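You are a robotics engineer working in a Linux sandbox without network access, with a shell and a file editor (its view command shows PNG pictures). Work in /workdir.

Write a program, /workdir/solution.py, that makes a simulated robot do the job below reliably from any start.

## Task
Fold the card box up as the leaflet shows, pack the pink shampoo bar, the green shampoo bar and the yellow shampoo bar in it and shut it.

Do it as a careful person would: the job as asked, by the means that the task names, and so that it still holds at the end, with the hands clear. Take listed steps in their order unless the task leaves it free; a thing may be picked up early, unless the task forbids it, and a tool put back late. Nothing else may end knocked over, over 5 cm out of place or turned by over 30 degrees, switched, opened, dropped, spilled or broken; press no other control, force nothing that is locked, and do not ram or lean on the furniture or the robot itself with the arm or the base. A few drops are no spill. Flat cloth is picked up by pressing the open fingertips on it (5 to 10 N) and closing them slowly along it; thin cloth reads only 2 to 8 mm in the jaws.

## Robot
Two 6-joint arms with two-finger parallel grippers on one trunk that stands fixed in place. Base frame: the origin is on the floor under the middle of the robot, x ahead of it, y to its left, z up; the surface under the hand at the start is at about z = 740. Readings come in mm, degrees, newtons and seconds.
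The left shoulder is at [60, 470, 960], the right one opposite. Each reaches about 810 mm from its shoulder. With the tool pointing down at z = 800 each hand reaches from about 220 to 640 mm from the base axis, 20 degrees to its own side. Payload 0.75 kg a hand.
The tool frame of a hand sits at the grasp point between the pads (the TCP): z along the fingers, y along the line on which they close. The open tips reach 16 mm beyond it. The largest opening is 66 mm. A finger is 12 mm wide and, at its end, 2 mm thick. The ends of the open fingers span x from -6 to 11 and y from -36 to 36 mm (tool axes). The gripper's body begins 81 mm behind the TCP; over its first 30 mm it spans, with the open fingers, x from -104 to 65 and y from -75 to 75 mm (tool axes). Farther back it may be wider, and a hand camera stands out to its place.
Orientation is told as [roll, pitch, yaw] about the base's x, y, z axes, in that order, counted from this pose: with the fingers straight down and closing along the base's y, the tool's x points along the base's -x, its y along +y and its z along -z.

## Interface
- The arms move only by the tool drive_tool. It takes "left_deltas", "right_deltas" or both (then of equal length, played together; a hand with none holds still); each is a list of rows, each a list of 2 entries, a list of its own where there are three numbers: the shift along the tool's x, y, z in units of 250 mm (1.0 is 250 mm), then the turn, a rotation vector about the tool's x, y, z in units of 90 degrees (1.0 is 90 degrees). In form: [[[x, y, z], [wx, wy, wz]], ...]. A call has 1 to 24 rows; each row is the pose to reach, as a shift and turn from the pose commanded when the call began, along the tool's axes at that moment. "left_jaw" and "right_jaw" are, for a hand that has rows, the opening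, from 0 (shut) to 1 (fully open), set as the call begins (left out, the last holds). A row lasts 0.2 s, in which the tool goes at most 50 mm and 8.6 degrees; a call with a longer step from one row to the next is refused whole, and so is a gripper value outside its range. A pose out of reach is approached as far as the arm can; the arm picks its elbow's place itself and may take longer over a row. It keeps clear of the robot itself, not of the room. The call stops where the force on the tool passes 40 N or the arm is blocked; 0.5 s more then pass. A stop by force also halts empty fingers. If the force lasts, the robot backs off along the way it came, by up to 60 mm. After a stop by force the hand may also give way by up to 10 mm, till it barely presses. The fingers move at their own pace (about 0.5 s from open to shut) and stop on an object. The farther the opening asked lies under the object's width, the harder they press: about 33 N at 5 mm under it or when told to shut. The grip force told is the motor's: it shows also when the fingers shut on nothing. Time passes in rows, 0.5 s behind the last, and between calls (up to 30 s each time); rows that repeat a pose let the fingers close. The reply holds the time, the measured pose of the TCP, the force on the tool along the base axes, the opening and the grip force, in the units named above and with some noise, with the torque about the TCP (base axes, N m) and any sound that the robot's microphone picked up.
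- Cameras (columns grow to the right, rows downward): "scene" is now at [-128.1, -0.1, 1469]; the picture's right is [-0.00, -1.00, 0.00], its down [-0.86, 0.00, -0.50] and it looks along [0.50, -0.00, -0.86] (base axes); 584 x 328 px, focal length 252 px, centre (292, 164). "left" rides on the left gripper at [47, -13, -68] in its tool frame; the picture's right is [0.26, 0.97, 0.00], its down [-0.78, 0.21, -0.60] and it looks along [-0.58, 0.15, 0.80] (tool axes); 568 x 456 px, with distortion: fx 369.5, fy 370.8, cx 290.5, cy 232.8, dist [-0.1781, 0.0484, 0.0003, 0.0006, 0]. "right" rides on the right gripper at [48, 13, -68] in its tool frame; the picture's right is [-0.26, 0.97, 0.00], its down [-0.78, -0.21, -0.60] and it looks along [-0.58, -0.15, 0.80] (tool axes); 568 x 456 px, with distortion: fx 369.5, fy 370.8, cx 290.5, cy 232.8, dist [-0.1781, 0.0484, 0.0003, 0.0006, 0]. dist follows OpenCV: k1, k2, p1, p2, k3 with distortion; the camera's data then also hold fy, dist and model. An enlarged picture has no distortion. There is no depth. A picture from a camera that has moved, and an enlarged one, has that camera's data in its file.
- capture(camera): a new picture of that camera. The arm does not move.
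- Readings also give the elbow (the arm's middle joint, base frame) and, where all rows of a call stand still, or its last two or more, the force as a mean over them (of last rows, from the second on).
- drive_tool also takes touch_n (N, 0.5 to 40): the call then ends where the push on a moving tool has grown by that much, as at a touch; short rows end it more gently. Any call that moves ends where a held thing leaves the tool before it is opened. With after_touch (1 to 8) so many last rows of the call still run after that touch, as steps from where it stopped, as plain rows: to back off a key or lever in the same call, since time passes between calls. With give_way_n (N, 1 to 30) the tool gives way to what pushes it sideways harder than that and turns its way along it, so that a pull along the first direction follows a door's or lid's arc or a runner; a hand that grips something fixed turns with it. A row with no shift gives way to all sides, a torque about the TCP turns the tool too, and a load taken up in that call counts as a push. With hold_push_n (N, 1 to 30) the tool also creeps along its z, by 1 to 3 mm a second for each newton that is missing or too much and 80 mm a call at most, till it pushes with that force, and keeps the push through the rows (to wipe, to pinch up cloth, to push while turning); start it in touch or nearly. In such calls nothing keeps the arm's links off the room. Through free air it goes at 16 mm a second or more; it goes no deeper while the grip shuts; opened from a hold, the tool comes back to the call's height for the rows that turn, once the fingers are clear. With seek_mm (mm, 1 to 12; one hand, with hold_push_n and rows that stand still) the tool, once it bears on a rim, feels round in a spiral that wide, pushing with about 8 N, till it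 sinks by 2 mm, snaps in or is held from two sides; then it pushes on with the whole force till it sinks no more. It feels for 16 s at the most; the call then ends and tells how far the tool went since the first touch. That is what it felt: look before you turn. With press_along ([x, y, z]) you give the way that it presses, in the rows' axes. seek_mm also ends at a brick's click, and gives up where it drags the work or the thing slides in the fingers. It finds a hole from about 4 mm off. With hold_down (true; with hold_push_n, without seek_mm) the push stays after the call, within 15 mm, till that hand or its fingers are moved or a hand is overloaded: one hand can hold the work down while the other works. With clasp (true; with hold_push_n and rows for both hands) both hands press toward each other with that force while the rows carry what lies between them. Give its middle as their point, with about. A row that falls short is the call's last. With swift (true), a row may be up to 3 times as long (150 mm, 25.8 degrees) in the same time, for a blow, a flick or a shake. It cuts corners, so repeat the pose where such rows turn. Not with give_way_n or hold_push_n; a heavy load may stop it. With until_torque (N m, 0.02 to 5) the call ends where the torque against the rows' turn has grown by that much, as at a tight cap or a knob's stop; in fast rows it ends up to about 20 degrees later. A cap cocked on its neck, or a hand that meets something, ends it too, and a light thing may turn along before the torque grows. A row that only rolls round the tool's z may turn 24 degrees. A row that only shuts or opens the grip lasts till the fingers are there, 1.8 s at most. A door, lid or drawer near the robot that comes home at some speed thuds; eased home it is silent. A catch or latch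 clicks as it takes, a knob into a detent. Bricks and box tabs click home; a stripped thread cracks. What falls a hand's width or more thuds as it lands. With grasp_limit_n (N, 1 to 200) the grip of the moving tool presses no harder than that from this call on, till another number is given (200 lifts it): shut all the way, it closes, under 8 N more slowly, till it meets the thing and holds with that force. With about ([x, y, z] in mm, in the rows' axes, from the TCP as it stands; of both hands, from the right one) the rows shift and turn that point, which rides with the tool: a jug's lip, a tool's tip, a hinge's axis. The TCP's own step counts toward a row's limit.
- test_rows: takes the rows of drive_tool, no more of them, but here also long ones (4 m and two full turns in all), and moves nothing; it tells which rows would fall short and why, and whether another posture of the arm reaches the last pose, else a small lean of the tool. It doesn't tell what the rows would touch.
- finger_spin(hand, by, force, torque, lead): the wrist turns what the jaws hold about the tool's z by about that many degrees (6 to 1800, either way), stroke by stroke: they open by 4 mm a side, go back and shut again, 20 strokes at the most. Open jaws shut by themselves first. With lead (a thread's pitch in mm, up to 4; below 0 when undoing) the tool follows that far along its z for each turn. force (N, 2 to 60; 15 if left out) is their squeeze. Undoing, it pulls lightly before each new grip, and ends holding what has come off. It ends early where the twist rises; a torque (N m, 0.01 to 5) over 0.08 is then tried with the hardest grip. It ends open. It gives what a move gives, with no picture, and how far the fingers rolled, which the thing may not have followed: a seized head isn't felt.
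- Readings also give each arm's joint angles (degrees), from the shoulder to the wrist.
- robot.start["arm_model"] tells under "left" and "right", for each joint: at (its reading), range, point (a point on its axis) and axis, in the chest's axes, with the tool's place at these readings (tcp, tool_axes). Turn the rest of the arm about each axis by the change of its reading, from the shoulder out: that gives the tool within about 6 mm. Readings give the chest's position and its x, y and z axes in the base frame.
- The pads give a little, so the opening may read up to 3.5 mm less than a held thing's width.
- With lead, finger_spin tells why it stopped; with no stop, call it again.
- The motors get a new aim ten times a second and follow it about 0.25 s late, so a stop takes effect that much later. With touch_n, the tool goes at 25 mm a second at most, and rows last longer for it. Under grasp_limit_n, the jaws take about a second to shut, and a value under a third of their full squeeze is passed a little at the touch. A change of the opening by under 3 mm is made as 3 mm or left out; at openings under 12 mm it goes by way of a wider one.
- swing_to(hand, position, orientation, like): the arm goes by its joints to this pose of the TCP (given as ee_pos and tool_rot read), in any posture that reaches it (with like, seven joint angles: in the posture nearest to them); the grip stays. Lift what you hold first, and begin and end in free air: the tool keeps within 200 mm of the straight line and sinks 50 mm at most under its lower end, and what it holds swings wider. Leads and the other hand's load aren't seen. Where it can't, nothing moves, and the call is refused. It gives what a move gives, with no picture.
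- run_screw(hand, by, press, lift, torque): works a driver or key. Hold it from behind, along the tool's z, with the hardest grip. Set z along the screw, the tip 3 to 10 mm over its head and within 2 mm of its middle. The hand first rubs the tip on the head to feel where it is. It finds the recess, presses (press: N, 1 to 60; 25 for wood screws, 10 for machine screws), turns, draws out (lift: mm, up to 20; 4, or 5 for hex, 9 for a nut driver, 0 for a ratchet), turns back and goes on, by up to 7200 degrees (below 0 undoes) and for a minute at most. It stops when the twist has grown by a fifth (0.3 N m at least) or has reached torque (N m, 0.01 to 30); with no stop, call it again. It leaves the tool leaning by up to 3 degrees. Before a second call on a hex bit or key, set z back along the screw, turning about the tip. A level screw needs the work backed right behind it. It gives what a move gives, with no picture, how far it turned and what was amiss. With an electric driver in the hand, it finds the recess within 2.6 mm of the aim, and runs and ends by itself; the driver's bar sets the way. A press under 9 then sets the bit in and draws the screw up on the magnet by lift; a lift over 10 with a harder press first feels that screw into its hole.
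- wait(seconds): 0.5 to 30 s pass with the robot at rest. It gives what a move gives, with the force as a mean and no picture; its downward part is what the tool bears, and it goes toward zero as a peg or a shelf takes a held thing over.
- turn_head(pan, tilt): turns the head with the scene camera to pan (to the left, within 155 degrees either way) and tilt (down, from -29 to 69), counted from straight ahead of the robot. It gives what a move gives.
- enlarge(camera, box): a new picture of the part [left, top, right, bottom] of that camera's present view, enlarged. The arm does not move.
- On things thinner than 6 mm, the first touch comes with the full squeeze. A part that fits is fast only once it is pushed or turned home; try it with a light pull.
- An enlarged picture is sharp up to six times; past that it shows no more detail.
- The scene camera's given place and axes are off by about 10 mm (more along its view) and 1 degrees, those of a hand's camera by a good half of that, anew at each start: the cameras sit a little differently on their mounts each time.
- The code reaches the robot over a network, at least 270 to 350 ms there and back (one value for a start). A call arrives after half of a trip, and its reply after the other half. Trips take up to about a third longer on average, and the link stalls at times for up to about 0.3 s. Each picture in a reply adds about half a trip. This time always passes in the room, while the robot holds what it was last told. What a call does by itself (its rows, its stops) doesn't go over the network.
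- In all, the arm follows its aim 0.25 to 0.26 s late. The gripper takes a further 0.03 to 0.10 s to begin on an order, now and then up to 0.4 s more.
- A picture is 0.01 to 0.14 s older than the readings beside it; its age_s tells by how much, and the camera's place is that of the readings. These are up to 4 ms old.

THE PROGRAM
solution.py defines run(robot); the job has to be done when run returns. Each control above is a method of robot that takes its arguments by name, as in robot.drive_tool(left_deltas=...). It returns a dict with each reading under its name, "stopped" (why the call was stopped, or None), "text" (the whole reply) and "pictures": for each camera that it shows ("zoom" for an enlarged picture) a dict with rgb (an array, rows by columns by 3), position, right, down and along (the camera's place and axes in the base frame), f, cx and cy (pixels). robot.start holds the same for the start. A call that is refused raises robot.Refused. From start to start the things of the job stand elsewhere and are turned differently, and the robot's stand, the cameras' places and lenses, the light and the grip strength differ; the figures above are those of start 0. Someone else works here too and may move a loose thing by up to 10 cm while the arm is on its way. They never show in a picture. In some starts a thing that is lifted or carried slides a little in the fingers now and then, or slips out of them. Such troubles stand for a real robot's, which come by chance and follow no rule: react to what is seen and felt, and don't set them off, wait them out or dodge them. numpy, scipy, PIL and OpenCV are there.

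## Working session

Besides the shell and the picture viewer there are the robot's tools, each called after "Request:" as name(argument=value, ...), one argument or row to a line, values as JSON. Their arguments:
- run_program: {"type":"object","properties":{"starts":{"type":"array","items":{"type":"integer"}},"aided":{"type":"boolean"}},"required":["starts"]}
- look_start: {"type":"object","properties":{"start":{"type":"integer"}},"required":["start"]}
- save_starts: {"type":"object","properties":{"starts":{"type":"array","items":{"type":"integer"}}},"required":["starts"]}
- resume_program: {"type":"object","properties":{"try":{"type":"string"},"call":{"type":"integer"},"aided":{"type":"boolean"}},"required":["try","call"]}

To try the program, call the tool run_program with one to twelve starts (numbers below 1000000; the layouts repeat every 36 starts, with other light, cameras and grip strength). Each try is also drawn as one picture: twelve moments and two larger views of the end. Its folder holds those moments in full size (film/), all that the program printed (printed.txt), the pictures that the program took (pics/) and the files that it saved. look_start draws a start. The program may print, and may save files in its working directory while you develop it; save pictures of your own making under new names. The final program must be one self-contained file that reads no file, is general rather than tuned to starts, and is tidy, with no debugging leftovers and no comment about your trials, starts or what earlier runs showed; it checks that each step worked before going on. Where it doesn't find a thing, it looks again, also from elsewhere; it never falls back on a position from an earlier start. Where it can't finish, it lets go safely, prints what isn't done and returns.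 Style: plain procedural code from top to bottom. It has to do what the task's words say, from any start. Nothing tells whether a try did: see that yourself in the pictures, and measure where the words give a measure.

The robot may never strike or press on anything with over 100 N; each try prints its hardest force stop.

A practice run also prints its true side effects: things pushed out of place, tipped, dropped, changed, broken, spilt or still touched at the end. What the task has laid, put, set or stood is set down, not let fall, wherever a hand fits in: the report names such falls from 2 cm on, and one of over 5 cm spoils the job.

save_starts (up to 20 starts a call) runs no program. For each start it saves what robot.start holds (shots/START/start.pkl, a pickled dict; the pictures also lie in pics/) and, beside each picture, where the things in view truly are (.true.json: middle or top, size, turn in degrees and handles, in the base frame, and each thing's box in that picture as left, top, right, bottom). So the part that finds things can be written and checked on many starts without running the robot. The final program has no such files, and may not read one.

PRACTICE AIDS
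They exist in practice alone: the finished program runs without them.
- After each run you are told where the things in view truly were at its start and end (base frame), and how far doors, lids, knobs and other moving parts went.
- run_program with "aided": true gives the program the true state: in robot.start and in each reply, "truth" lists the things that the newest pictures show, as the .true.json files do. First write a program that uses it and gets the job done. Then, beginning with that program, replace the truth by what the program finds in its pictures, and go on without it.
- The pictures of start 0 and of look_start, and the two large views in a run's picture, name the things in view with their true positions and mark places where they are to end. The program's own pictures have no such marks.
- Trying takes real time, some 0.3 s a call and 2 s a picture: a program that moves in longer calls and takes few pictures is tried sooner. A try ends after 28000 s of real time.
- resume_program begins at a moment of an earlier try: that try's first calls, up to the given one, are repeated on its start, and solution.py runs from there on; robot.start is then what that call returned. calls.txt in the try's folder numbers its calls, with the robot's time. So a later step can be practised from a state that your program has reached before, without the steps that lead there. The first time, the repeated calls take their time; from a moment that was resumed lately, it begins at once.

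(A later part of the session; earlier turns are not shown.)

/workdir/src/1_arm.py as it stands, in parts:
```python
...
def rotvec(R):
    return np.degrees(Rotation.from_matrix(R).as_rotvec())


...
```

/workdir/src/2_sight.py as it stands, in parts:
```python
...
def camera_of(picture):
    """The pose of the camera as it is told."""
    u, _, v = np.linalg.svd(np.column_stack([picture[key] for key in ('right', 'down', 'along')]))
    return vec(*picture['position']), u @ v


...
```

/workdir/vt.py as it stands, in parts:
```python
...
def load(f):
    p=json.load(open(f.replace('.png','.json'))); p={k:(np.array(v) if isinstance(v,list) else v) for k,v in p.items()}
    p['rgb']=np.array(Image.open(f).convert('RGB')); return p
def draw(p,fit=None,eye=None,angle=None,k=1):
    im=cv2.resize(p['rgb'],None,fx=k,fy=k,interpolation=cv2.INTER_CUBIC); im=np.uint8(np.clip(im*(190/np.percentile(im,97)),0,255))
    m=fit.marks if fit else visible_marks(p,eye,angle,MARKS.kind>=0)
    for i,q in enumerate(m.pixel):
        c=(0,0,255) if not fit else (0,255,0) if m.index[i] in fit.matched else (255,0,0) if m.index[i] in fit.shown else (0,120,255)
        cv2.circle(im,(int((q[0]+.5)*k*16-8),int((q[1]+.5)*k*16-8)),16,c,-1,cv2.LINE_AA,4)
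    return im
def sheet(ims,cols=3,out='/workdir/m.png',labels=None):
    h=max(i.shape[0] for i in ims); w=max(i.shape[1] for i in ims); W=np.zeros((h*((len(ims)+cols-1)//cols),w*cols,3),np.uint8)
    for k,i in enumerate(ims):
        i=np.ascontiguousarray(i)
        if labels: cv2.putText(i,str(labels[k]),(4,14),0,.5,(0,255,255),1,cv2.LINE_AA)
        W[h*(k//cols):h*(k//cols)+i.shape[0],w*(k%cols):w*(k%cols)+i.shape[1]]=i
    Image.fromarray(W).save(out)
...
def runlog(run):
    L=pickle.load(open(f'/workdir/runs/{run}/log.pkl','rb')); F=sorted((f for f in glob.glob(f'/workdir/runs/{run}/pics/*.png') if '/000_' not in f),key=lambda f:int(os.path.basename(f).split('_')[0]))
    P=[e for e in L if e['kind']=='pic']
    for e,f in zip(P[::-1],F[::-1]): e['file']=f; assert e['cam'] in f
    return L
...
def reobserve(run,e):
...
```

```bash
cd /workdir; export OMP_NUM_THREADS=1 OPENBLAS_NUM_THREADS=1; cat > t39.py <<'E'
"head pose: fitted minus told"
from vt import *
for r in sorted(sum((glob.glob(f'runs/{a}*/log.pkl') for a in sys.argv[1:]),[])):
    L=pickle.load(open(r,'rb')); e=[e for e in L if e['kind']=='step' and e['k']==1][0]; st=e['state']; sc=st['scene']
    told=camera_of(sc); p,R=st['scene_pose']; b=e['T'].get('card box')
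    print(r.split('/')[1][4:].ljust(9),(p-told[0]).round(),rotvec(R@told[1].T).round(1),'f',round(sc['f'],1),'box',(st['box']['p'][:2]-b['centre'][:2]).round() if b else '', 'told',told[0].round())
E
python3 t39.py 110 102; python3 - <<'E'
from vt import *
run='110_start223'; L=runlog(run); ims=[]
for n in (62,278):
    e=[e for e in L if e['kind']=='pic' and e['n']==n][0]; q,ok,fits=reobserve(run,e); ims.append(draw(q,fits[-1],k=2)); print(fits[-1].quality)
sheet(ims,1)
E
```

```text
start184  [ 6. -6. -9.] [-0.5  0.3 -0.1] f 249.0 box [9. 0.] told [-130.    0. 1479.]
start186  [ 23.   7. -25.] [-0.3 -0.5 -0.4] f 257.0 box [ 2. -3.] told [-130.    0. 1479.]
start188  [  8.  -5. -10.] [-0.5  0.1 -0.2] f 218.0 box [4. 2.] told [-130.    0. 1479.]
start189  [  1.   2. -13.] [ 0.2 -0.3  1.2] f 250.9 box [-6. -1.] told [-130.   -0. 1479.]
start190  [ 3. -1.  5.] [ 0.2 -0.5  0.9] f 198.5 box [1. 2.] told [-130.    0. 1479.]
start194  [ -5.  -4. -10.] [-0.5  0.4  0.9] f 197.1 box [2. 4.] told [-130.    0. 1479.]
start196  [-3. -3.  3.] [-0.  -0.4 -0.6] f 196.3 box [ 2. -2.] told [-130.    0. 1479.]
start198  [-1. -2. -2.] [ 0.2 -1.1 -0.2] f 200.5 box [ 1. -0.] told [-130.   -0. 1479.]
start200  [  1.  -5. -15.] [-0.7  0.4  0.1] f 263.9 box [-6. -3.] told [-130.    0. 1479.]
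start201  [-11.   5.   2.] [ 1.  -0.6 -0.9] f 207.6 box [1. 3.] told [-130.    0. 1479.]
start203  [  2.   7. -11.] [ 1.1 -1.1 -0.6] f 247.2 box [3. 1.] told [-130.   -0. 1479.]
start204  [ 7. -6.  2.] [-0.2 -0.1 -0.4] f 215.9 box [ 8. -2.] told [-130.   -0. 1479.]
start223  [-39.  19. -37.] [-2.6 -3.5 -0.1] f 269.2 box [1. 0.] told [-117.   -0. 1458.]
start226  [-5. 11.  7.] [-0.8 -0.6  0. ] f 261.3 box [0. 2.] told [-130.    0. 1479.]
start227  [-16.  12.   4.] [-0.1  0.   0.1] f 211.6 box [-2.  0.] told [-130.   -0. 1479.]
start228  [  6.  -7. -22.] [-1.3  0.8  0.5] f 250.1 box [-7. -2.] told [-130.    0. 1479.]
0.6089743589743589
0.5912408759124088
```

View /workdir/m.png

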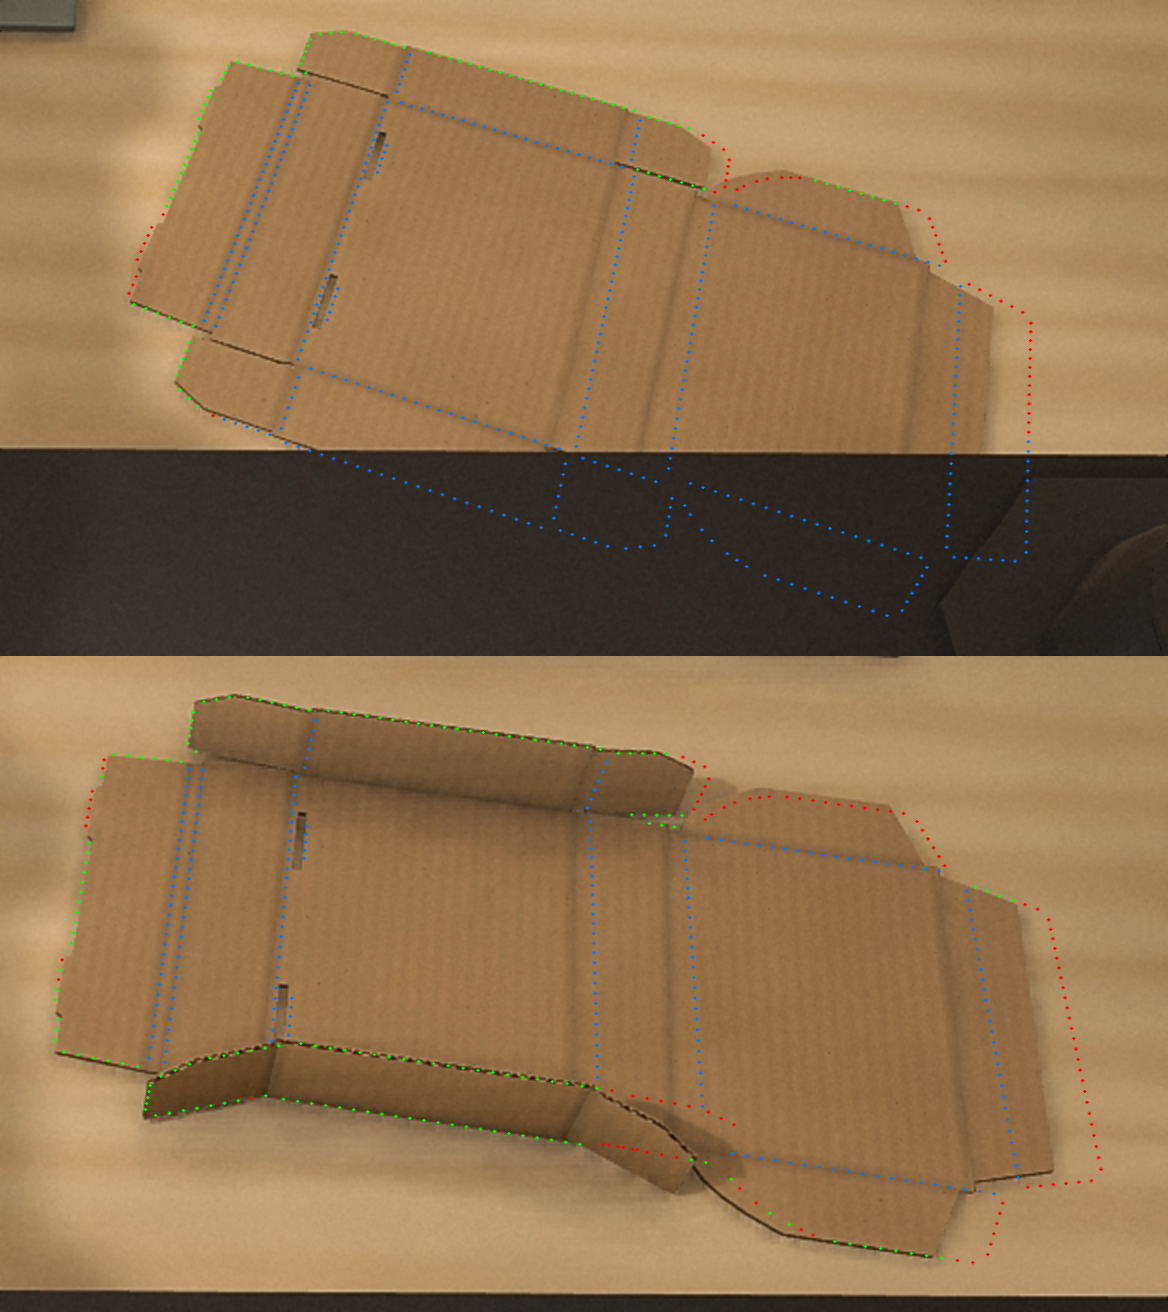

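```bash
cd /workdir; ls; wc -l src/*.py; cat src/3_look.py
```

```text
b1.py
b2.py
b3.py
b4.py
bak
build.py
cal.pkl
dbg.py
dev
e.py
e1.py
ed.py
ends.py
geo.py
h1.py
lay.py
m.png
mock.py
mont.py
mv.py
p1.py
pics
res.py
runs
sheet.py
shots
solution.py
src
st.py
start0
t.py
t10.py
t11.py
t12.py
t13.py
t14.py
t15.py
t16.py
t17.py
t18.py
t19.py
t2.py
t20.py
t21.py
t22.py
t23.py
t24.py
t25.py
t26.py
t27.py
t28.py
t29.py
t3.py
t30.py
t31.py
t32.py
t33.py
t34.py
t35.py
t36.py
t37.py
t38.py
t39.py
t4.py
t5.py
t6.py
t7.py
t8.py
t9.py
top.py
v1.py
v2.py
v3.py
vt.py
  337 src/1_arm.py
  342 src/2_sight.py
  253 src/3_look.py
  385 src/4_fold.py
  257 src/5_front.py
  303 src/6_pack.py
  154 src/7_run.py
  100 src/dev.py
   13 src/x1.py
    3 src/x2.py
    9 src/x3.py
 2156 total


# ---------------------------------------------------------------- looking

LENS = {'left': (vec(47, -13, -68), unit((-.58, .15, .8))), 'right': (vec(48, 13, -68), unit((-.58, -.15, .8)))}
PLATE = [(1, 0, 0, 180), (0, 0, 1, 836), (0, 0, -1, -810)]
OUTLINE = np.array([(u, v, CARD) for *_, outline in PANELS.values() for u, v in outline])
OUTLINE_PANEL = np.array([k for k, (*_, outline) in enumerate(PANELS.values()) for _ in outline])


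def spread(place=(0, 0, 0), camera=(0, 0, 0, 0, 0, 0), creases=0):
    return np.r_[place, camera, 0, np.zeros(len(NAMES) - 1) + creases]


def corners(p, yaw):
    """All corners of the box as it is folded now, were it to stand at this place."""
    return p + placed(folded(box.angle), OUTLINE_PANEL, OUTLINE) @ rot(UP * yaw).T


def scene_picture(points, margin):
    """An enlarged picture from the head that shows these points and a margin round them."""
    around = [points + vec(x, y, 0) * margin for x in (-1, 1) for y in (-1, 1)]
    pixels = project(rig.scene, rig.scene_pose, np.vstack(around))
    size = vec(*rig.scene['rgb'].shape[1::-1])
    half = size / 2 * min(1, (np.ptp(pixels, axis=0) / size).max())
    middle = np.clip((pixels.min(0) + pixels.max(0)) / 2, half, size - half)
    reply = call('enlarge', camera='scene', box=[int(x) for x in np.r_[middle - half, middle + half]])
    return prepare(reply['pictures']['zoom'], [(rig.scene_pose, PLATE)])


def finger(side, opening):
    """A finger's wedge in the tool frame, a little enlarged."""
    return [(0, 0, 1, TIP + 1), (1, 0, .3, 11.5), (-1, 0, .3, 11.5),
            (0, -side, -.1, -opening / 2), (0, side, .45, opening / 2 + 10.5)]


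def hand_picture(hand):
    """A picture from a hand, with the joint readings and the camera's told place on the gripper."""
    picture = call('capture', camera=hand)['pictures'][hand]
    (p, R), (at, facing), arm = read_pose(hand), camera_of(picture), arms[hand]
    picture = {**picture, 'hand': hand, 'joints': read_joints(hand), 'mount': ((at - p) @ R, R.T @ facing)}
    mount = (picture['mount'][0] + arm.mount[:3], rot(arm.mount[3:]) @ picture['mount'][1])
    return prepare(picture, [(hand_camera(picture, arm.offset, arm.mount), PLATE)]
                   + [(mount, finger(side, width(hand))) for side in (1, -1)])


def hand_camera(picture, offset, mount):
    p, R = forward(picture['hand'], picture['joints'] + offset)[:2]
    at, facing = picture['mount']
    return p + R @ (at + mount[:3]), R @ rot(mount[3:]) @ facing


def view_of(hand, target, R, distance):
    """The pose from which the hand's camera looks straight at a target."""
    at, along = LENS[hand]
    return target - R @ (at + along * distance), R


def find_blank():
    """Find the flat blank anywhere before the robot, from the head alone."""
    for pan, tilt in ((0, 58), (-15, 52), (15, 64)):
        call('turn_head', pan=pan, tilt=tilt)
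        rig.scene = call('capture', camera='scene')['pictures']['scene']
        rig.scene_pose = camera_of(rig.scene)
        box.p = vec(380, -130, TABLE)
        picture = scene_picture(box.p + np.array([(0, 250, 0), (0, -300, 0)]), 260)
        box.p, box.yaw = search(picture, rig.scene_pose, 260, np.arange(0, 360, 3.), cell=4.)
        fit = blank_from_head()
        if fit:
            return fit
    raise Trouble('the blank was not found')


def blank_from_head():
    """Fit the flat blank and the head's camera to each other."""
    picture = scene_picture(corners(box.p, box.yaw), 25)
    places = [search(picture, rig.scene_pose, 24, box.yaw + np.arange(-4, 4.1)), (box.p, box.yaw)]
    fits = [refine(picture, rig.scene_pose, *place, box.angle, spread((30, 30, 3), (15, 15, 15, 1, 1, 1)))
            for place in places]
    fit = max(filter(None, fits), key=lambda fit: fit.quality, default=None)
    if not fit or fit.quality < .55:
        return None
    box.p, box.yaw = fit.p, fit.yaw
    place_head(fit)
    return fit


def place_head(fit):
    R = rot(UP * box.yaw)
    rig.scene_pose = (box.p + R @ fit.eye[0], R @ fit.eye[1])


def calibration_views(hand, count=11):
    """Safe and well spread poses from which the hand's camera sees the blank."""
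    chance, views = np.random.default_rng(0), []
    for _ in range(20000):
        target = on_box(chance.uniform(-80, 80), chance.uniform(-110, 200), 0)
        tipped = rot(rot(UP * chance.uniform(0, 360)) @ (chance.uniform(0, 45), 0, 0))
        p, R = view_of(hand, target, tipped @ rot(UP * chance.uniform(0, 360)) @ DOWN, chance.uniform(190, 270))
        if (R @ LENS[hand][1])[2] < -.72 and p[2] > TABLE + 100 and 280 < p[0] < 480 and leeway(hand, p, R) > 10:
            q = inverse(hand, p, R)
            if q[2] > 25 and abs(q[3]) < 80 and q[4] > 25 and abs(q[5]) < 150:
                views.append((q[5], (p, R)))
        if len(views) == count:
            break
    return [view for _, view in sorted(views, key=lambda view: view[0])]


def sighting(picture, reach):
    """Where a hand's camera stood relative to the blank, and the weight of that measurement."""
    arm = arms[picture['hand']]
    camera = hand_camera(picture, arm.offset, arm.mount)
    p, yaw = search(picture, camera, reach, box.yaw + np.linspace(-1, 1, 11) * reach / 6)
    fit = refine(picture, in_box_frame(camera, p, yaw), np.zeros(3), 0, box.angle,
                 spread(camera=(30, 30, 30, 6, 6, 6)), reaches=(14, 10, 6, 4, 3, 3))
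    if not fit or fit.quality < .55:
        return None
    doubt = np.linalg.inv(fit.information) + np.diag([.4, .4, .4, .01, .01, .01])
    return picture, fit.eye, np.linalg.cholesky(np.linalg.inv(doubt)).T


def fit_arms(sightings):
    """The joint offsets, camera mounts and place of the blank that explain all sightings."""
    usual = np.r_[np.tile([3] * 6 + [5] * 3 + [.8] * 3, 2), 40, 40, 4]

    def misfit(x):
        errors = [x / usual]
        for picture, eye, weight in sightings:
            own = x[:24].reshape(2, 2, 6)[HANDS.index(picture['hand'])]
            at, facing = in_box_frame(hand_camera(picture, *own), box.p + vec(*x[24:26], 0), box.yaw + x[26])
            errors.append(weight @ np.r_[at - eye[0], rotvec(facing @ eye[1].T)])
        return np.concatenate(errors)

    x = np.zeros(27)
    for loss in ('soft_l1', 'cauchy'):
        x = least_squares(misfit, x, loss=loss, f_scale=2.5, x_scale=usual, max_nfev=25).x
    for hand, own in zip(HANDS, x[:24].reshape(2, 2, 6)):
        arms[hand].offset, arms[hand].mount = own
    errors = np.linalg.norm(misfit(x)[27:].reshape(-1, 6), axis=1)
    box.p, box.yaw = box.p + vec(*x[24:26], 0), box.yaw + x[26]
    return errors


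def calibrate():
    """Measure both arms and all three cameras against the flat blank."""
    for _ in range(3):
        before = find_blank()
        pictures = []
        for hand in HANDS:
            for view in calibration_views(hand):
                travel(hand, view, hold=1)
                pictures.append(hand_picture(hand))
            park(hand)
        after = blank_from_head()
        if not after or np.linalg.norm(after.eye[1].T @ after.eye[0] - before.eye[1].T @ before.eye[0]) > 6:
            continue
        for reach in (60, 20):
            sightings = list(filter(None, (sighting(picture, reach) for picture in pictures)))
            errors = fit_arms(sightings)
        good = [picture['hand'] for (picture, _, _), error in zip(sightings, errors) if error < 8]
        for hand in HANDS:
            restart(hand, arms[hand].sent)
        if min(good.count(hand) for hand in HANDS) >= 6:
            place_head(after)
            return
    raise Trouble('the arms could not be measured against the blank')


def expect(options):
    """Note that some creases may have turned, to one of these sets of angles."""
    box.unsure = {names: guess for names, guess in box.unsure.items() if not set(names) & set(options[0])}
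    box.unsure[tuple(options[0])] = SimpleNamespace(options=options, scores=0, doubt=np.inf)


def sweep(name, low, high):
    return [{name: angle} for angle in np.arange(low, high + 1., 2)]


def doubted():
    return [name for names in box.unsure for name in names]


def observe(picture, camera, places, place_spread, camera_spread):
    """Update the box from a picture, if it shows it well.  What several pictures show of a doubted
    crease adds up, and its angle is taken from the one that shows it best."""
    bent = hanging_on(doubted() + [name for name in NAMES if abs(box.angle[name]) > 5])
    loose = np.array([name in bent for name in NAMES[1:]])
    fits = [refine(picture, camera, *place, box.angle, spread(place_spread, camera_spread, 1.5 * loose), doubted())
            for place in places]
    fit = max(filter(None, fits), key=lambda fit: fit.quality, default=None)
    if not fit or fit.quality < .45:
        return False
    angle, scores = dict(fit.angle), {}
    for names, guess in sorted(box.unsure.items(), key=lambda item: NAMES.index(item[0][0])):
        scores[names] = guess.scores + supports(picture, fit.eye, angle, guess.options)
        angle.update(guess.options[scores[names].argmax()])
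    fit = refine(picture, camera, fit.p, fit.yaw, angle, spread(place_spread, camera_spread, 3 * loose), (), (4, 3, 3))
    if not fit or fit.doubt[:2].max() > 2:
        return False
    box.p, box.yaw = fit.p, fit.yaw
    for names, guess in list(box.unsure.items()):
        doubt, guess.scores = fit.doubt[9 + NAMES.index(names[0])], scores[names]
        if doubt < guess.doubt or abs(angle[names[0]] - box.angle[names[0]]) > 8:
            box.angle.update({name: fit.angle[name] for name in names})
            guess.doubt = doubt
        totals = np.array([list(shape.values()) for shape in guess.options]).cumsum(1)[:, [0, -1]]
        rivals = np.abs(totals - totals[guess.scores.argmax()]).max(1) > 14
        if guess.scores.max() > guess.scores[rivals].max(initial=0) + 2 and guess.doubt < 1.2:
            del box.unsure[names]
    return True


def glance(hand, target, R, distance):
    return look_from(hand, view_of(hand, target, R, distance)[0], R)


def look_from(hand, p, R):
    """A picture from a hand, and its camera; from higher up or nearer the shoulder if need be."""
    p = vec(*p[:2], max(p[2], TABLE + 105))
    inward = unit((SHOULDER[hand] - p) * (1, 1, 0))
    views = [(p + inward * back + (out, 0, 0), R) for back in range(0, 121, 20) for out in (0, 40)]
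    travel(hand, next((view for view in views if comfortable(hand, *view)), views[0]), jaw=OPEN, hold=1)
    return look_now(hand)


def look_now(hand):
    picture = hand_picture(hand)
    return picture, hand_camera(picture, arms[hand].offset, arms[hand].mount)


def seen_from_head(reach, turn):
    picture = scene_picture(corners(box.p, box.yaw), reach)
    yaws = box.yaw + np.arange(-turn, turn + 1, 2.)
    places = [search(picture, rig.scene_pose, reach, yaws, skip) for skip in {(), tuple(doubted())}]
    return observe(picture, rig.scene_pose, places + [(box.p, box.yaw)], (8, 8, 3), (.5, .5, .5, .02, .02, .02))


def seen_from_hand(hand, target, R):
    picture, camera = glance(hand, on_box(*target), R, 270)
    return observe(picture, camera, [(box.p, box.yaw)], (2.5, 2.5, 1), (.01, .01, 1.5, .3, .3, .01))


def look(*views):
    """Find the box from the head, farther afield if it is not where it was.  Creases that the head
    cannot make out are looked at with the right hand: from these views first, then from others."""
    park('right')
    if not (seen_from_head(20, 8) or seen_from_head(130, 30) or seen_from_head(160, 120)):
        raise Trouble('the box is not seen as it should be')
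    for target, R in views or [((0, 0, 20), rot(UP * turn) @ DOWN) for turn in (90, 10)]:
        if box.unsure:
            seen_from_hand('right', target, R)
    box.unsure = {}
    park('right')
```

```bash
cd /workdir; cat src/2_sight.py; cat t39.py; cat vt.py
```

```text
# ---------------------------------------------------------------- the box as hinged panels

CARD = 3.


def mirrored(half):
    return [(-u, v) for u, v in half] + half[::-1]


def list_panels():
    """Each panel's parent, a point on its crease, its outward direction and its flat outline."""
    tabbed = [(93, -123.4), (91, -165.1), (70.5, -165.1), (69, -168.2), (37, -168.2), (35.5, -165.1)]
    panels = {
        'base': (None, (0, 0), (0, 0), mirrored([(96.5, 71.5), (96.5, -71.5)])),
        'front': ('base', (0, -71.5), (0, -1), mirrored([(98, -71.5), (98, -116.6)])),
        'top': ('front', (0, -116.6), (0, -1), mirrored([(94, -116.6), (94, -123.4)])),
        'inner': ('top', (0, -123.4), (0, -1), mirrored(tabbed)),
        'back': ('base', (0, 71.5), (0, 1), mirrored([(96.5, 116.6), (96.5, 71.5)])),
        'lid': ('back', (0, 116.6), (0, 1), mirrored([(92.3, 249.6), (92.3, 116.6)])),
        'flap': ('lid', (0, 249.6), (0, 1), mirrored([(75.4, 286.3), (86.5, 249.6)]))}
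    wing = [(92.3, 123.5), (101, 124.5), (112, 133.5), (121.5, 146), (128, 164), (128, 229.6), (92.3, 242.6)]
    front_ear = [(99.3, -68.2), (99.3, -126), (129.3, -126), (139.8, -106.5), (139.8, -68.2)]
    back_ear = [(139.8, 68.2), (139.8, 100), (129.3, 120.6), (99.3, 120.6), (99.3, 68.2)]
    side = [(96.5, -68.2), (141.5, -68.2), (141.5, 68.2), (96.5, 68.2)]
    for s in (1, -1):
        for name, parent, at, out, outline in (
                ('side', 'base', (96.5, 0), (s, 0), side),
                ('wing', 'lid', (92.3, 190), (s, 0), wing),
                ('front ear', ('side', s), (120, -68.2), (0, -1), front_ear),
                ('back ear', ('side', s), (120, 68.2), (0, 1), back_ear)):
            panels[name, s] = (parent, (s * at[0], at[1]), out, [(s * u, v) for u, v in outline[::s]])
    return {name: (parent, vec(*at, CARD / 2), vec(*out, 0), np.array(outline, float))
            for name, (parent, at, out, outline) in panels.items()}


PANELS = list_panels()
NAMES = list(PANELS)
CUT, CREASE, SLOT = range(3)


def list_marks():
    """Points along all cut edges, creases and slots: place, direction, kind and panel."""
    lines = [(vec(38 * s, -64), vec(68 * s, -64), SLOT, 0) for s in (1, -1)]
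    for k, (name, (_, _, _, outline)) in enumerate(PANELS.items()):
        for a, b in zip(outline, np.roll(outline, -1, 0)):
            hinges = [other for other, (parent, at, out, _) in PANELS.items() if name in (other, parent)
                      and parent and max(abs((end - at[:2]) @ out[:2]) for end in (a, b)) < .1]
            if hinges in ([], [name]) and np.linalg.norm(b - a) > 12:
                lines.append((a, b, CREASE if hinges else CUT, k))
    marks = []
    for a, b, kind, k in lines:
        length = np.linalg.norm(b - a)
        for x in np.linspace(4.5, length - 4.5, int(length / 6)):
            marks.append((*(a + unit(b - a) * x), CARD / 2, *unit(b - a), 0, kind, k))
    marks = np.array(marks)
    return SimpleNamespace(at=marks[:, :3], along=marks[:, 3:6], kind=marks[:, 6], panel=marks[:, 7].astype(int))


def draw_blank():
    """A map of the flat blank, one cell to the mm, that holds each panel's number."""
    cells = np.full((600, 600), -1, np.int32)
    for k, (_, _, _, outline) in enumerate(PANELS.values()):
        cv2.fillPoly(cells, [np.int32((outline + 300) * 16)], k, shift=4)
    return cells


MARKS = list_marks()
BLANK = draw_blank()
box = SimpleNamespace(p=np.zeros(3), yaw=0., angle=dict.fromkeys(NAMES, 0.), unsure={})


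def on_box(u, v, z):
    return box.p + rot(UP * box.yaw) @ (u, v, z)


def along_box(u, v, z=0):
    return rot(UP * box.yaw) @ (u, v, z)


def folded(angle):
    """The rotation and shift that take each panel from the flat blank to its place."""
    turns, shifts = [np.eye(3)], [np.zeros(3)]
    for name, (parent, at, out, _) in list(PANELS.items())[1:]:
        k, R = NAMES.index(parent), rot(vec(out[1], -out[0], 0) * angle[name])
        turns.append(turns[k] @ R)
        shifts.append(shifts[k] + turns[k] @ (at - R @ at))
    return np.array(turns), np.array(shifts)


def placed(frames, panel, points):
    return np.einsum('nij,nj->ni', frames[0][panel], points) + frames[1][panel]


def hanging_on(names):
    """These panels and all that hang on them."""
    moved = set(names)
    for name, (parent, *_) in PANELS.items():
        if parent in moved:
            moved.add(name)
    return moved


def borne_by(names):
    """Which marks move with these panels."""
    return np.isin(MARKS.panel, [NAMES.index(name) for name in hanging_on(names)])


def crossings(frames, eye, points, panel):
    """Whether another panel lies before each point as seen from the eye, and whether one lies behind."""
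    before, behind = np.zeros(len(points), bool), np.zeros(len(points), bool)
    for k, (R, shift) in enumerate(zip(*frames)):
        start, ray = (eye - shift) @ R, (points - eye) @ R
        for face in (0, CARD):
            s = (face - start[2]) / np.where(np.abs(ray[:, 2]) < 1e-6, 1e-6, ray[:, 2])
            cell = np.clip(start[:2] + s[:, None] * ray[:, :2] + 300.5, 0, 599).astype(int)
            hit = (BLANK[cell[:, 1], cell[:, 0]] == k) & (panel != k) & (s > 0)
            before |= hit & (s < 1)
            behind |= hit & (s >= 1)
    return before, behind


# ---------------------------------------------------------------- finding the box in a picture

def camera_of(picture):
    """The pose of the camera as it is told."""
    u, _, v = np.linalg.svd(np.column_stack([picture[key] for key in ('right', 'down', 'along')]))
    return vec(*picture['position']), u @ v


def project(picture, camera, points):
    d = (points - camera[0]) @ camera[1]
    depth = np.maximum(d[..., 2], 1)
    x, y = d[..., 0] / depth, d[..., 1] / depth
    r2 = x * x + y * y
    k1, k2, p1, p2, k3 = picture.get('dist', np.zeros(5))
    scale = 1 + r2 * (k1 + r2 * (k2 + r2 * k3))
    x, y = x * scale + 2 * p1 * x * y + p2 * (r2 + 2 * x * x), y * scale + p1 * (r2 + 2 * y * y) + 2 * p2 * x * y
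    pixels = np.stack([picture['f'] * x + picture['cx'], picture.get('fy', picture['f']) * y + picture['cy']], -1)
    return np.where((r2 < 2.5)[..., None], pixels, -1e4)


def sample(image, pixels):
    flat = np.float32(pixels).reshape(len(pixels), -1, 2)
    values = cv2.remap(image, flat[..., 0], flat[..., 1], cv2.INTER_LINEAR, borderValue=(0, 0, 0, 0))
    return values.reshape(*pixels.shape[:-1], -1)


def rays_of(picture, pixels):
    """The directions, in the camera's axes, in which these pixels look."""
    K = np.array([[picture['f'], 0, picture['cx']], [0, picture.get('fy', picture['f']), picture['cy']], [0, 0, 1]])
    flat = cv2.undistortPoints(np.float64(pixels).reshape(-1, 1, 2), K, vec(*picture.get('dist', np.zeros(5))))
    return np.dstack([flat, np.ones(len(flat))[:, None]]).reshape(*np.shape(pixels)[:-1], 3)


def meets(camera, rays, solid):
    """Which rays meet a convex solid, given as rows (a, b, c, d) for a x + b y + c z <= d."""
    solid = np.array(solid, float)
    closing = rays @ (solid[:, :3] @ camera[1]).T + 1e-9
    distance = (solid[:, 3] - solid[:, :3] @ camera[0]) / closing
    return np.where(closing < 0, distance, 0).max(-1).clip(0) < np.where(closing > 0, distance, 1e9).min(-1)


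def prepare(picture, solids):
    """Add layers to a picture: lightness, brownness, where the robot does not hide things, and hue
    relative to the table.  solids are known parts of the robot, each with the camera's pose in its frame."""
    colour = np.log(cv2.GaussianBlur(np.float32(picture['rgb']), (0, 0), .7) + 4)
    light, warm = colour.mean(2), colour[..., 0] - colour[..., 2]
    bright = np.percentile(light, 80)
    grey = cv2.GaussianBlur(warm, (0, 0), 2) < .62 * np.median(warm[light > bright - .3])
    black = np.uint8((light < bright - .75) & grey | (light < bright - 1.45))
    black = cv2.morphologyEx(black, cv2.MORPH_OPEN, np.ones((11, 11)))
    rows, columns = light.shape
    rays = rays_of(picture, np.dstack(np.meshgrid(np.arange(1.5, columns, 4), np.arange(1.5, rows, 4))))
    for camera, solid in solids:
        black |= cv2.resize(np.uint8(meets(camera, rays, solid)), (columns, rows))
    clear = 1 - cv2.dilate(black, np.ones((7, 7)))
    hue = -np.diff(colour, axis=2)
    hue -= np.median(hue[light > np.percentile(light, 65)], axis=0)
    return {**picture, 'layers': np.dstack([light, warm - .3 * light, np.float32(clear)]), 'hue': hue}


def in_box_frame(camera, p, yaw):
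    R = rot(UP * yaw)
    return (camera[0] - p) @ R, R.T @ camera[1]


def visible_marks(picture, eye, angle, chosen):
    """How the chosen marks should look from a camera in the box frame; hidden ones are left out."""
    frames = folded(angle)
    index = np.flatnonzero(chosen)
    panel, kind = MARKS.panel[index], MARKS.kind[index]
    point = placed(frames, panel, MARKS.at[index])
    along, face = np.einsum('nij,nj->ni', frames[0][panel], MARKS.along[index]), frames[0][panel, :, 2]
    out, view = np.cross(along, face), eye[0] - point
    bend = np.abs([angle[NAMES[k]] for k in panel])
    rounded = (kind == CREASE) & (bend > 25)
    aside = np.cross(along, view)
    aside *= (np.sign((aside * out).sum(1)) / np.linalg.norm(aside, axis=1))[:, None]
    out = np.where(rounded[:, None], aside, out)
    edge_shows = (kind == CUT) & ((out * view).sum(1) > 0)
    face_side = np.sign((face * view).sum(1))
    lift = np.where(edge_shows | rounded | (kind == SLOT), 0, face_side * CARD / 2)
    point = point + face * lift[:, None] + out * rounded[:, None] * CARD / 2
    pixel = project(picture, eye, point)
    step, step_out, step_face = (project(picture, eye, point + d) - pixel for d in (along, out, face))
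    normal = step[:, ::-1] * (1, -1) / (np.linalg.norm(step, axis=1, keepdims=True) + 1e-9)
    normal *= np.where((step_out * normal).sum(1) < 0, -1, 1)[:, None]
    scale = (step_out * normal).sum(1)
    edge = (kind == CUT) | rounded
    band = np.where(edge, edge_shows * CARD * np.abs((step_face * normal).sum(1)), 3 * scale)
    hidden, _ = crossings(frames, eye[0], point + np.where(edge[:, None], out, face), panel)
    outlined = edge & (scale > .3) & ~np.logical_or(*crossings(frames, eye[0], point + 4 * out, panel))
    keep = (~hidden & (pixel > 4).all(1) & (pixel < vec(*picture['rgb'].shape[1::-1]) - 5).all(1)
            & (np.linalg.norm(step, axis=1) > .25)
            & np.where(edge, (band > 1) | outlined, (band > 1) & (bend < 12) & (face_side > 0)))
    fields = dict(index=index, panel=panel, edge=edge, point=point, pixel=pixel, step=step, normal=normal, band=band,
                  open=outlined, fluted=edge_shows & (np.abs(MARKS.along[index, 1]) > .6),
                  flat_point=MARKS.at[index] + lift[:, None] * UP)
    return SimpleNamespace(**{name: values[keep] for name, values in fields.items()})


def evidence(picture, marks, reach):
    """How much each mark looks as it should, at each pixel up to reach across it; nan where hidden.
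    A cut edge shows as a dark line, as a row of flutes, or as a step from brown to the table's colour."""
    across = marks.band[:, None] * vec(-.5, -.2, .2, .5) + vec(-1.5, 0, 0, 1.5)
    across = np.arange(-reach, reach + 1)[None, :, None] + across[:, None, :]
    pixels = (marks.pixel[:, None, None, None] + across[..., None, None] * marks.normal[:, None, None, None]
              + np.linspace(-5, 5, 9)[:, None] * marks.step[:, None, None, None])
    samples = sample(picture['layers'], pixels)
    light, brown, clear = np.moveaxis(samples.mean(3), -1, 0)
    ripple = np.abs(np.diff(samples[..., 0], 2, axis=3)).mean(3)
    dark_line = (np.minimum(light[..., 0], light[..., 3]) - light[..., 1:3].mean(-1)) * np.where(
        marks.edge, np.clip(marks.band - .5, 0, 1) / .2, 1 / .06)[:, None]
    flutes = (ripple[..., 1:3].mean(-1) - np.maximum(ripple[..., 0], ripple[..., 3])) / .04
    fluted = (marks.fluted * np.clip(marks.band - 1.2, 0, 1))[:, None]
    colour_step = np.minimum((brown[..., 0] - brown[..., 3]) / .12, 2) * marks.open[:, None]
    value = (1 - fluted) * dark_line + fluted * (np.minimum(flutes, 3) + .3 * dark_line.clip(0, 1)) + colour_step
    return np.where(clear.min(-1) > .99, value, np.nan)


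def search(picture, camera, reach, yaws, skip=(), cell=2.):
    """The best place of the box near its last one, by sliding its marks over a view from above."""
    n, r = int((340 + reach) / cell), int(reach / cell)
    y, x = np.mgrid[-n:n + 1, -n:n + 1] * cell
    pixels = project(picture, camera, box.p + np.dstack([x, y, np.full_like(x, CARD / 2)]))
    light, brown, clear = cv2.split(picture['layers'])
    lines = cv2.morphologyEx(light, cv2.MORPH_BLACKHAT, np.ones((9, 9)))
    lines, brown, clear = cv2.split(sample(cv2.GaussianBlur(np.dstack([lines, brown, clear]), (0, 0), 1.2), pixels))
    clear = cv2.erode(np.float32(clear > .99), np.ones((5, 5)))
    slope = np.dstack(np.gradient(cv2.GaussianBlur(brown, (0, 0), 1))[::-1])
    slope = cv2.GaussianBlur(slope * (clear / (np.linalg.norm(slope, axis=2) + .015))[..., None], (0, 0), 1)
    lines = clear * lines / (lines + .15)
    lines = 2 * (cv2.GaussianBlur(lines, (0, 0), 1) - cv2.GaussianBlur(lines, (0, 0), 5))
    wide = dict(f=1e3, cx=2e3, cy=2e3, rgb=np.empty((4000, 4000, 0)))
    best = (-np.inf,)
    for yaw in yaws:
        eye, R = in_box_frame(camera, box.p, yaw), rot(UP * yaw)
        marks = visible_marks(wide, eye, box.angle, ~borne_by(skip))
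        rays = [np.c_[(marks.pixel + d - 2e3) / 1e3, np.ones(len(marks.pixel))] @ (R @ eye[1]).T
                for d in (0, marks.step, marks.normal)]
        at, ahead, beside = ((R @ eye[0] + ray * (CARD / 2 - eye[0][2]) / np.minimum(ray[:, 2:], -.01))[:, :2]
                             for ray in rays)
        score = np.zeros((2 * r + 1, 2 * r + 1), np.float32)
        for (i, j), step, out, band, is_open in zip(np.int32(at / cell + n + .5), ahead - at, beside - at,
                                                    marks.band * marks.edge, marks.open):
            if r <= min(i, j) and max(i, j) <= 2 * n - r:
                window = np.s_[j - r:j + r + 1, i - r:i + r + 1]
                normal = unit((step[1], -step[0]))
                if is_open:
                    score -= slope[window] @ np.float32(normal * np.sign(normal @ out))
                if band > 1:
                    score += lines[window]
        j, i = np.unravel_index(score.argmax(), score.shape)
        if score[j, i] > best[0]:
            best = (score[j, i], box.p + vec(i - r, j - r, 0) * cell, yaw)
    return best[1:]


def supports(picture, eye, angle, options):
    """How well the picture bears out the edges of each of several sets of angles.  Edges that belong
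    to the rest of the box count for nothing."""
    chosen = borne_by(options[0])
    rest = visible_marks(picture, eye, angle, ~chosen)
    taken = np.zeros(picture['rgb'].shape[:2], np.uint8)
    strokes = rest.pixel[rest.edge, None] + rest.step[rest.edge, None] * vec(-3, 3)[:, None]
    cv2.polylines(taken, list(np.int32(strokes.round())), False, 1, 4)

    def support(shape):
        marks = visible_marks(picture, eye, {**angle, **shape}, chosen)
        if len(marks.index) == 0:
            return 0
        own = marks.edge & (taken[tuple(np.int32(marks.pixel.round()).T[::-1])] == 0)
        return np.nansum((np.clip(evidence(picture, marks, 1).max(1), 0, 1.5) - .4) * own)

    return np.array([support(shape) for shape in options])


def refine(picture, camera, p, yaw, angle, spread, skip=(), reaches=(8, 5, 3, 3)):
    """Fit the model to the picture's edges.  spread tells how far the box (x, y, yaw), the camera
    (shift, turn) and each crease may be from the values given."""
    free = np.flatnonzero(spread)
    x = np.zeros(len(spread))

    def state(x):
        moved = (camera[0] + x[3:6], rot(x[6:9]) @ camera[1])
        bent = {name: angle[name] + d for name, d in zip(NAMES, x[9:])}
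        return in_box_frame(moved, p + vec(x[0], x[1], 0), yaw + x[2]), bent

    def across(x, marks):
        eye, bent = state(x)
        return (project(picture, eye, placed(folded(bent), marks.panel, marks.flat_point)) * marks.normal).sum(1)

    for reach in reaches:
        marks = visible_marks(picture, *state(x), ~borne_by(skip))
        if len(marks.index) < 15:
            return None
        value = evidence(picture, marks, reach)
        shown = ~np.isnan(value[:, reach - 1:reach + 2]).any(1)
        value = np.pad(value, ((0, 0), (1, 1)), constant_values=np.nan)
        peak = np.nan_to_num(value[:, 1:-1], nan=-9).argmax(1) + 1
        low, top, high = (value[np.arange(len(peak)), peak + d] for d in (-1, 0, 1))
        found = (top > .35) & (low + high < 2 * top)
        shift = np.where(found, peak - 1 - reach + (low - high) / (2 * (low + high) - 4 * top - 1e-9), 0)
        error = -shift
        here = across(x, marks)
        J = np.array([across(x + .05 * np.eye(len(x))[k], marks) - here for k in free]).T / .05
        for _ in range(6):
            weight = found * np.where(marks.edge, 1, .5) / (1 + (error * 4 / reach) ** 2)
            information = J.T @ (J * weight[:, None]) + np.diag(spread[free] ** -2.)
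            change = -np.linalg.solve(information, J.T @ (weight * error) + x[free] / spread[free] ** 2)
            x[free] += change
            error = error + J @ change
    doubt = np.zeros(len(x))
    doubt[free] = np.sqrt(np.diag(np.linalg.inv(information)))
    cut = shown & marks.edge
    matched = cut & found & (np.abs(error) < 1.5)
    return SimpleNamespace(p=p + vec(x[0], x[1], 0), yaw=yaw + x[2], angle=state(x)[1], eye=state(x)[0],
                           doubt=doubt, information=information, marks=marks, error=error,
                           shown=marks.index[cut], matched=marks.index[matched],
                           quality=matched.sum() / (cut.sum() + 8))
"head pose: fitted minus told"
from vt import *
for r in sorted(sum((glob.glob(f'runs/{a}*/log.pkl') for a in sys.argv[1:]),[])):
    L=pickle.load(open(r,'rb')); e=[e for e in L if e['kind']=='step' and e['k']==1][0]; st=e['state']; sc=st['scene']
    told=camera_of(sc); p,R=st['scene_pose']; b=e['T'].get('card box')
    print(r.split('/')[1][4:].ljust(9),(p-told[0]).round(),rotvec(R@told[1].T).round(1),'f',round(sc['f'],1),'box',(st['box']['p'][:2]-b['centre'][:2]).round() if b else '', 'told',told[0].round())
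"dev helpers: load the source parts into one namespace, load pictures, draw fits"
import json,pickle,glob,sys,time,os,re
import numpy as np
from PIL import Image
_src=''.join(open(f).read() for f in sorted(glob.glob('/workdir/src/[0-9]_*.py')))
exec(compile(_src,'src','exec'),globals())
warnings.simplefilter('ignore'); np.set_printoptions(precision=1,suppress=True,linewidth=200)
def load(f):
    p=json.load(open(f.replace('.png','.json'))); p={k:(np.array(v) if isinstance(v,list) else v) for k,v in p.items()}
    p['rgb']=np.array(Image.open(f).convert('RGB')); return p
def draw(p,fit=None,eye=None,angle=None,k=1):
    im=cv2.resize(p['rgb'],None,fx=k,fy=k,interpolation=cv2.INTER_CUBIC); im=np.uint8(np.clip(im*(190/np.percentile(im,97)),0,255))
    m=fit.marks if fit else visible_marks(p,eye,angle,MARKS.kind>=0)
    for i,q in enumerate(m.pixel):
        c=(0,0,255) if not fit else (0,255,0) if m.index[i] in fit.matched else (255,0,0) if m.index[i] in fit.shown else (0,120,255)
        cv2.circle(im,(int((q[0]+.5)*k*16-8),int((q[1]+.5)*k*16-8)),16,c,-1,cv2.LINE_AA,4)
    return im
def sheet(ims,cols=3,out='/workdir/m.png',labels=None):
    h=max(i.shape[0] for i in ims); w=max(i.shape[1] for i in ims); W=np.zeros((h*((len(ims)+cols-1)//cols),w*cols,3),np.uint8)
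    for k,i in enumerate(ims):
        i=np.ascontiguousarray(i)
        if labels: cv2.putText(i,str(labels[k]),(4,14),0,.5,(0,255,255),1,cv2.LINE_AA)
        W[h*(k//cols):h*(k//cols)+i.shape[0],w*(k%cols):w*(k%cols)+i.shape[1]]=i
    Image.fromarray(W).save(out)
TN={'front':'front wall','top':'wall top','inner':'inner wall','back':'back wall','lid':'lid','flap':'lid flap'}
for s,n in ((1,'right'),(-1,'left')):
    TN.update({('side',s):n+' side',('wing',s):n+' lid wing',('front ear',s):n+' front ear',('back ear',s):n+' back ear'})
import copy
def runlog(run):
    L=pickle.load(open(f'/workdir/runs/{run}/log.pkl','rb')); F=sorted((f for f in glob.glob(f'/workdir/runs/{run}/pics/*.png') if '/000_' not in f),key=lambda f:int(os.path.basename(f).split('_')[0]))
    P=[e for e in L if e['kind']=='pic']
    for e,f in zip(P[::-1],F[::-1]): e['file']=f; assert e['cam'] in f
    return L
def restore(st):
    vars(box).update(copy.deepcopy(st['box'])); rig.scene_pose=st['scene_pose']
    for h in HANDS: vars(arms[h]).update(copy.deepcopy(st['arms'][h]))
def picof(run,e):
    global call
    rig.reading=e['reading']; p=load(e['file'])
    if e['cam'] in HANDS:
        call=lambda *a,**k:{'pictures':{e['cam']:p}}; return hand_picture(e['cam'])
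    return prepare(p,[(rig.scene_pose,PLATE)])
def true_state(e):
    b=e['T']['card box']; return vec(*b['centre'][:2],TABLE),b['yaw'],{n:(e['T'].get(TN[n],{}).get('now',0) if n!='base' else 0) for n in NAMES}
def reobserve(run,e):
    "repeat an observation; returns picture, ok, last fit"
    global refine
    restore(e['state']); q=picof(run,e); fits=[]; r=refine
    def refine(*a,**k):
        f=r(*a,**k); fits.append(f); return f
    try: ok=observe(q,*e['observe'])
    finally: refine=r
    return q,ok,fits
```

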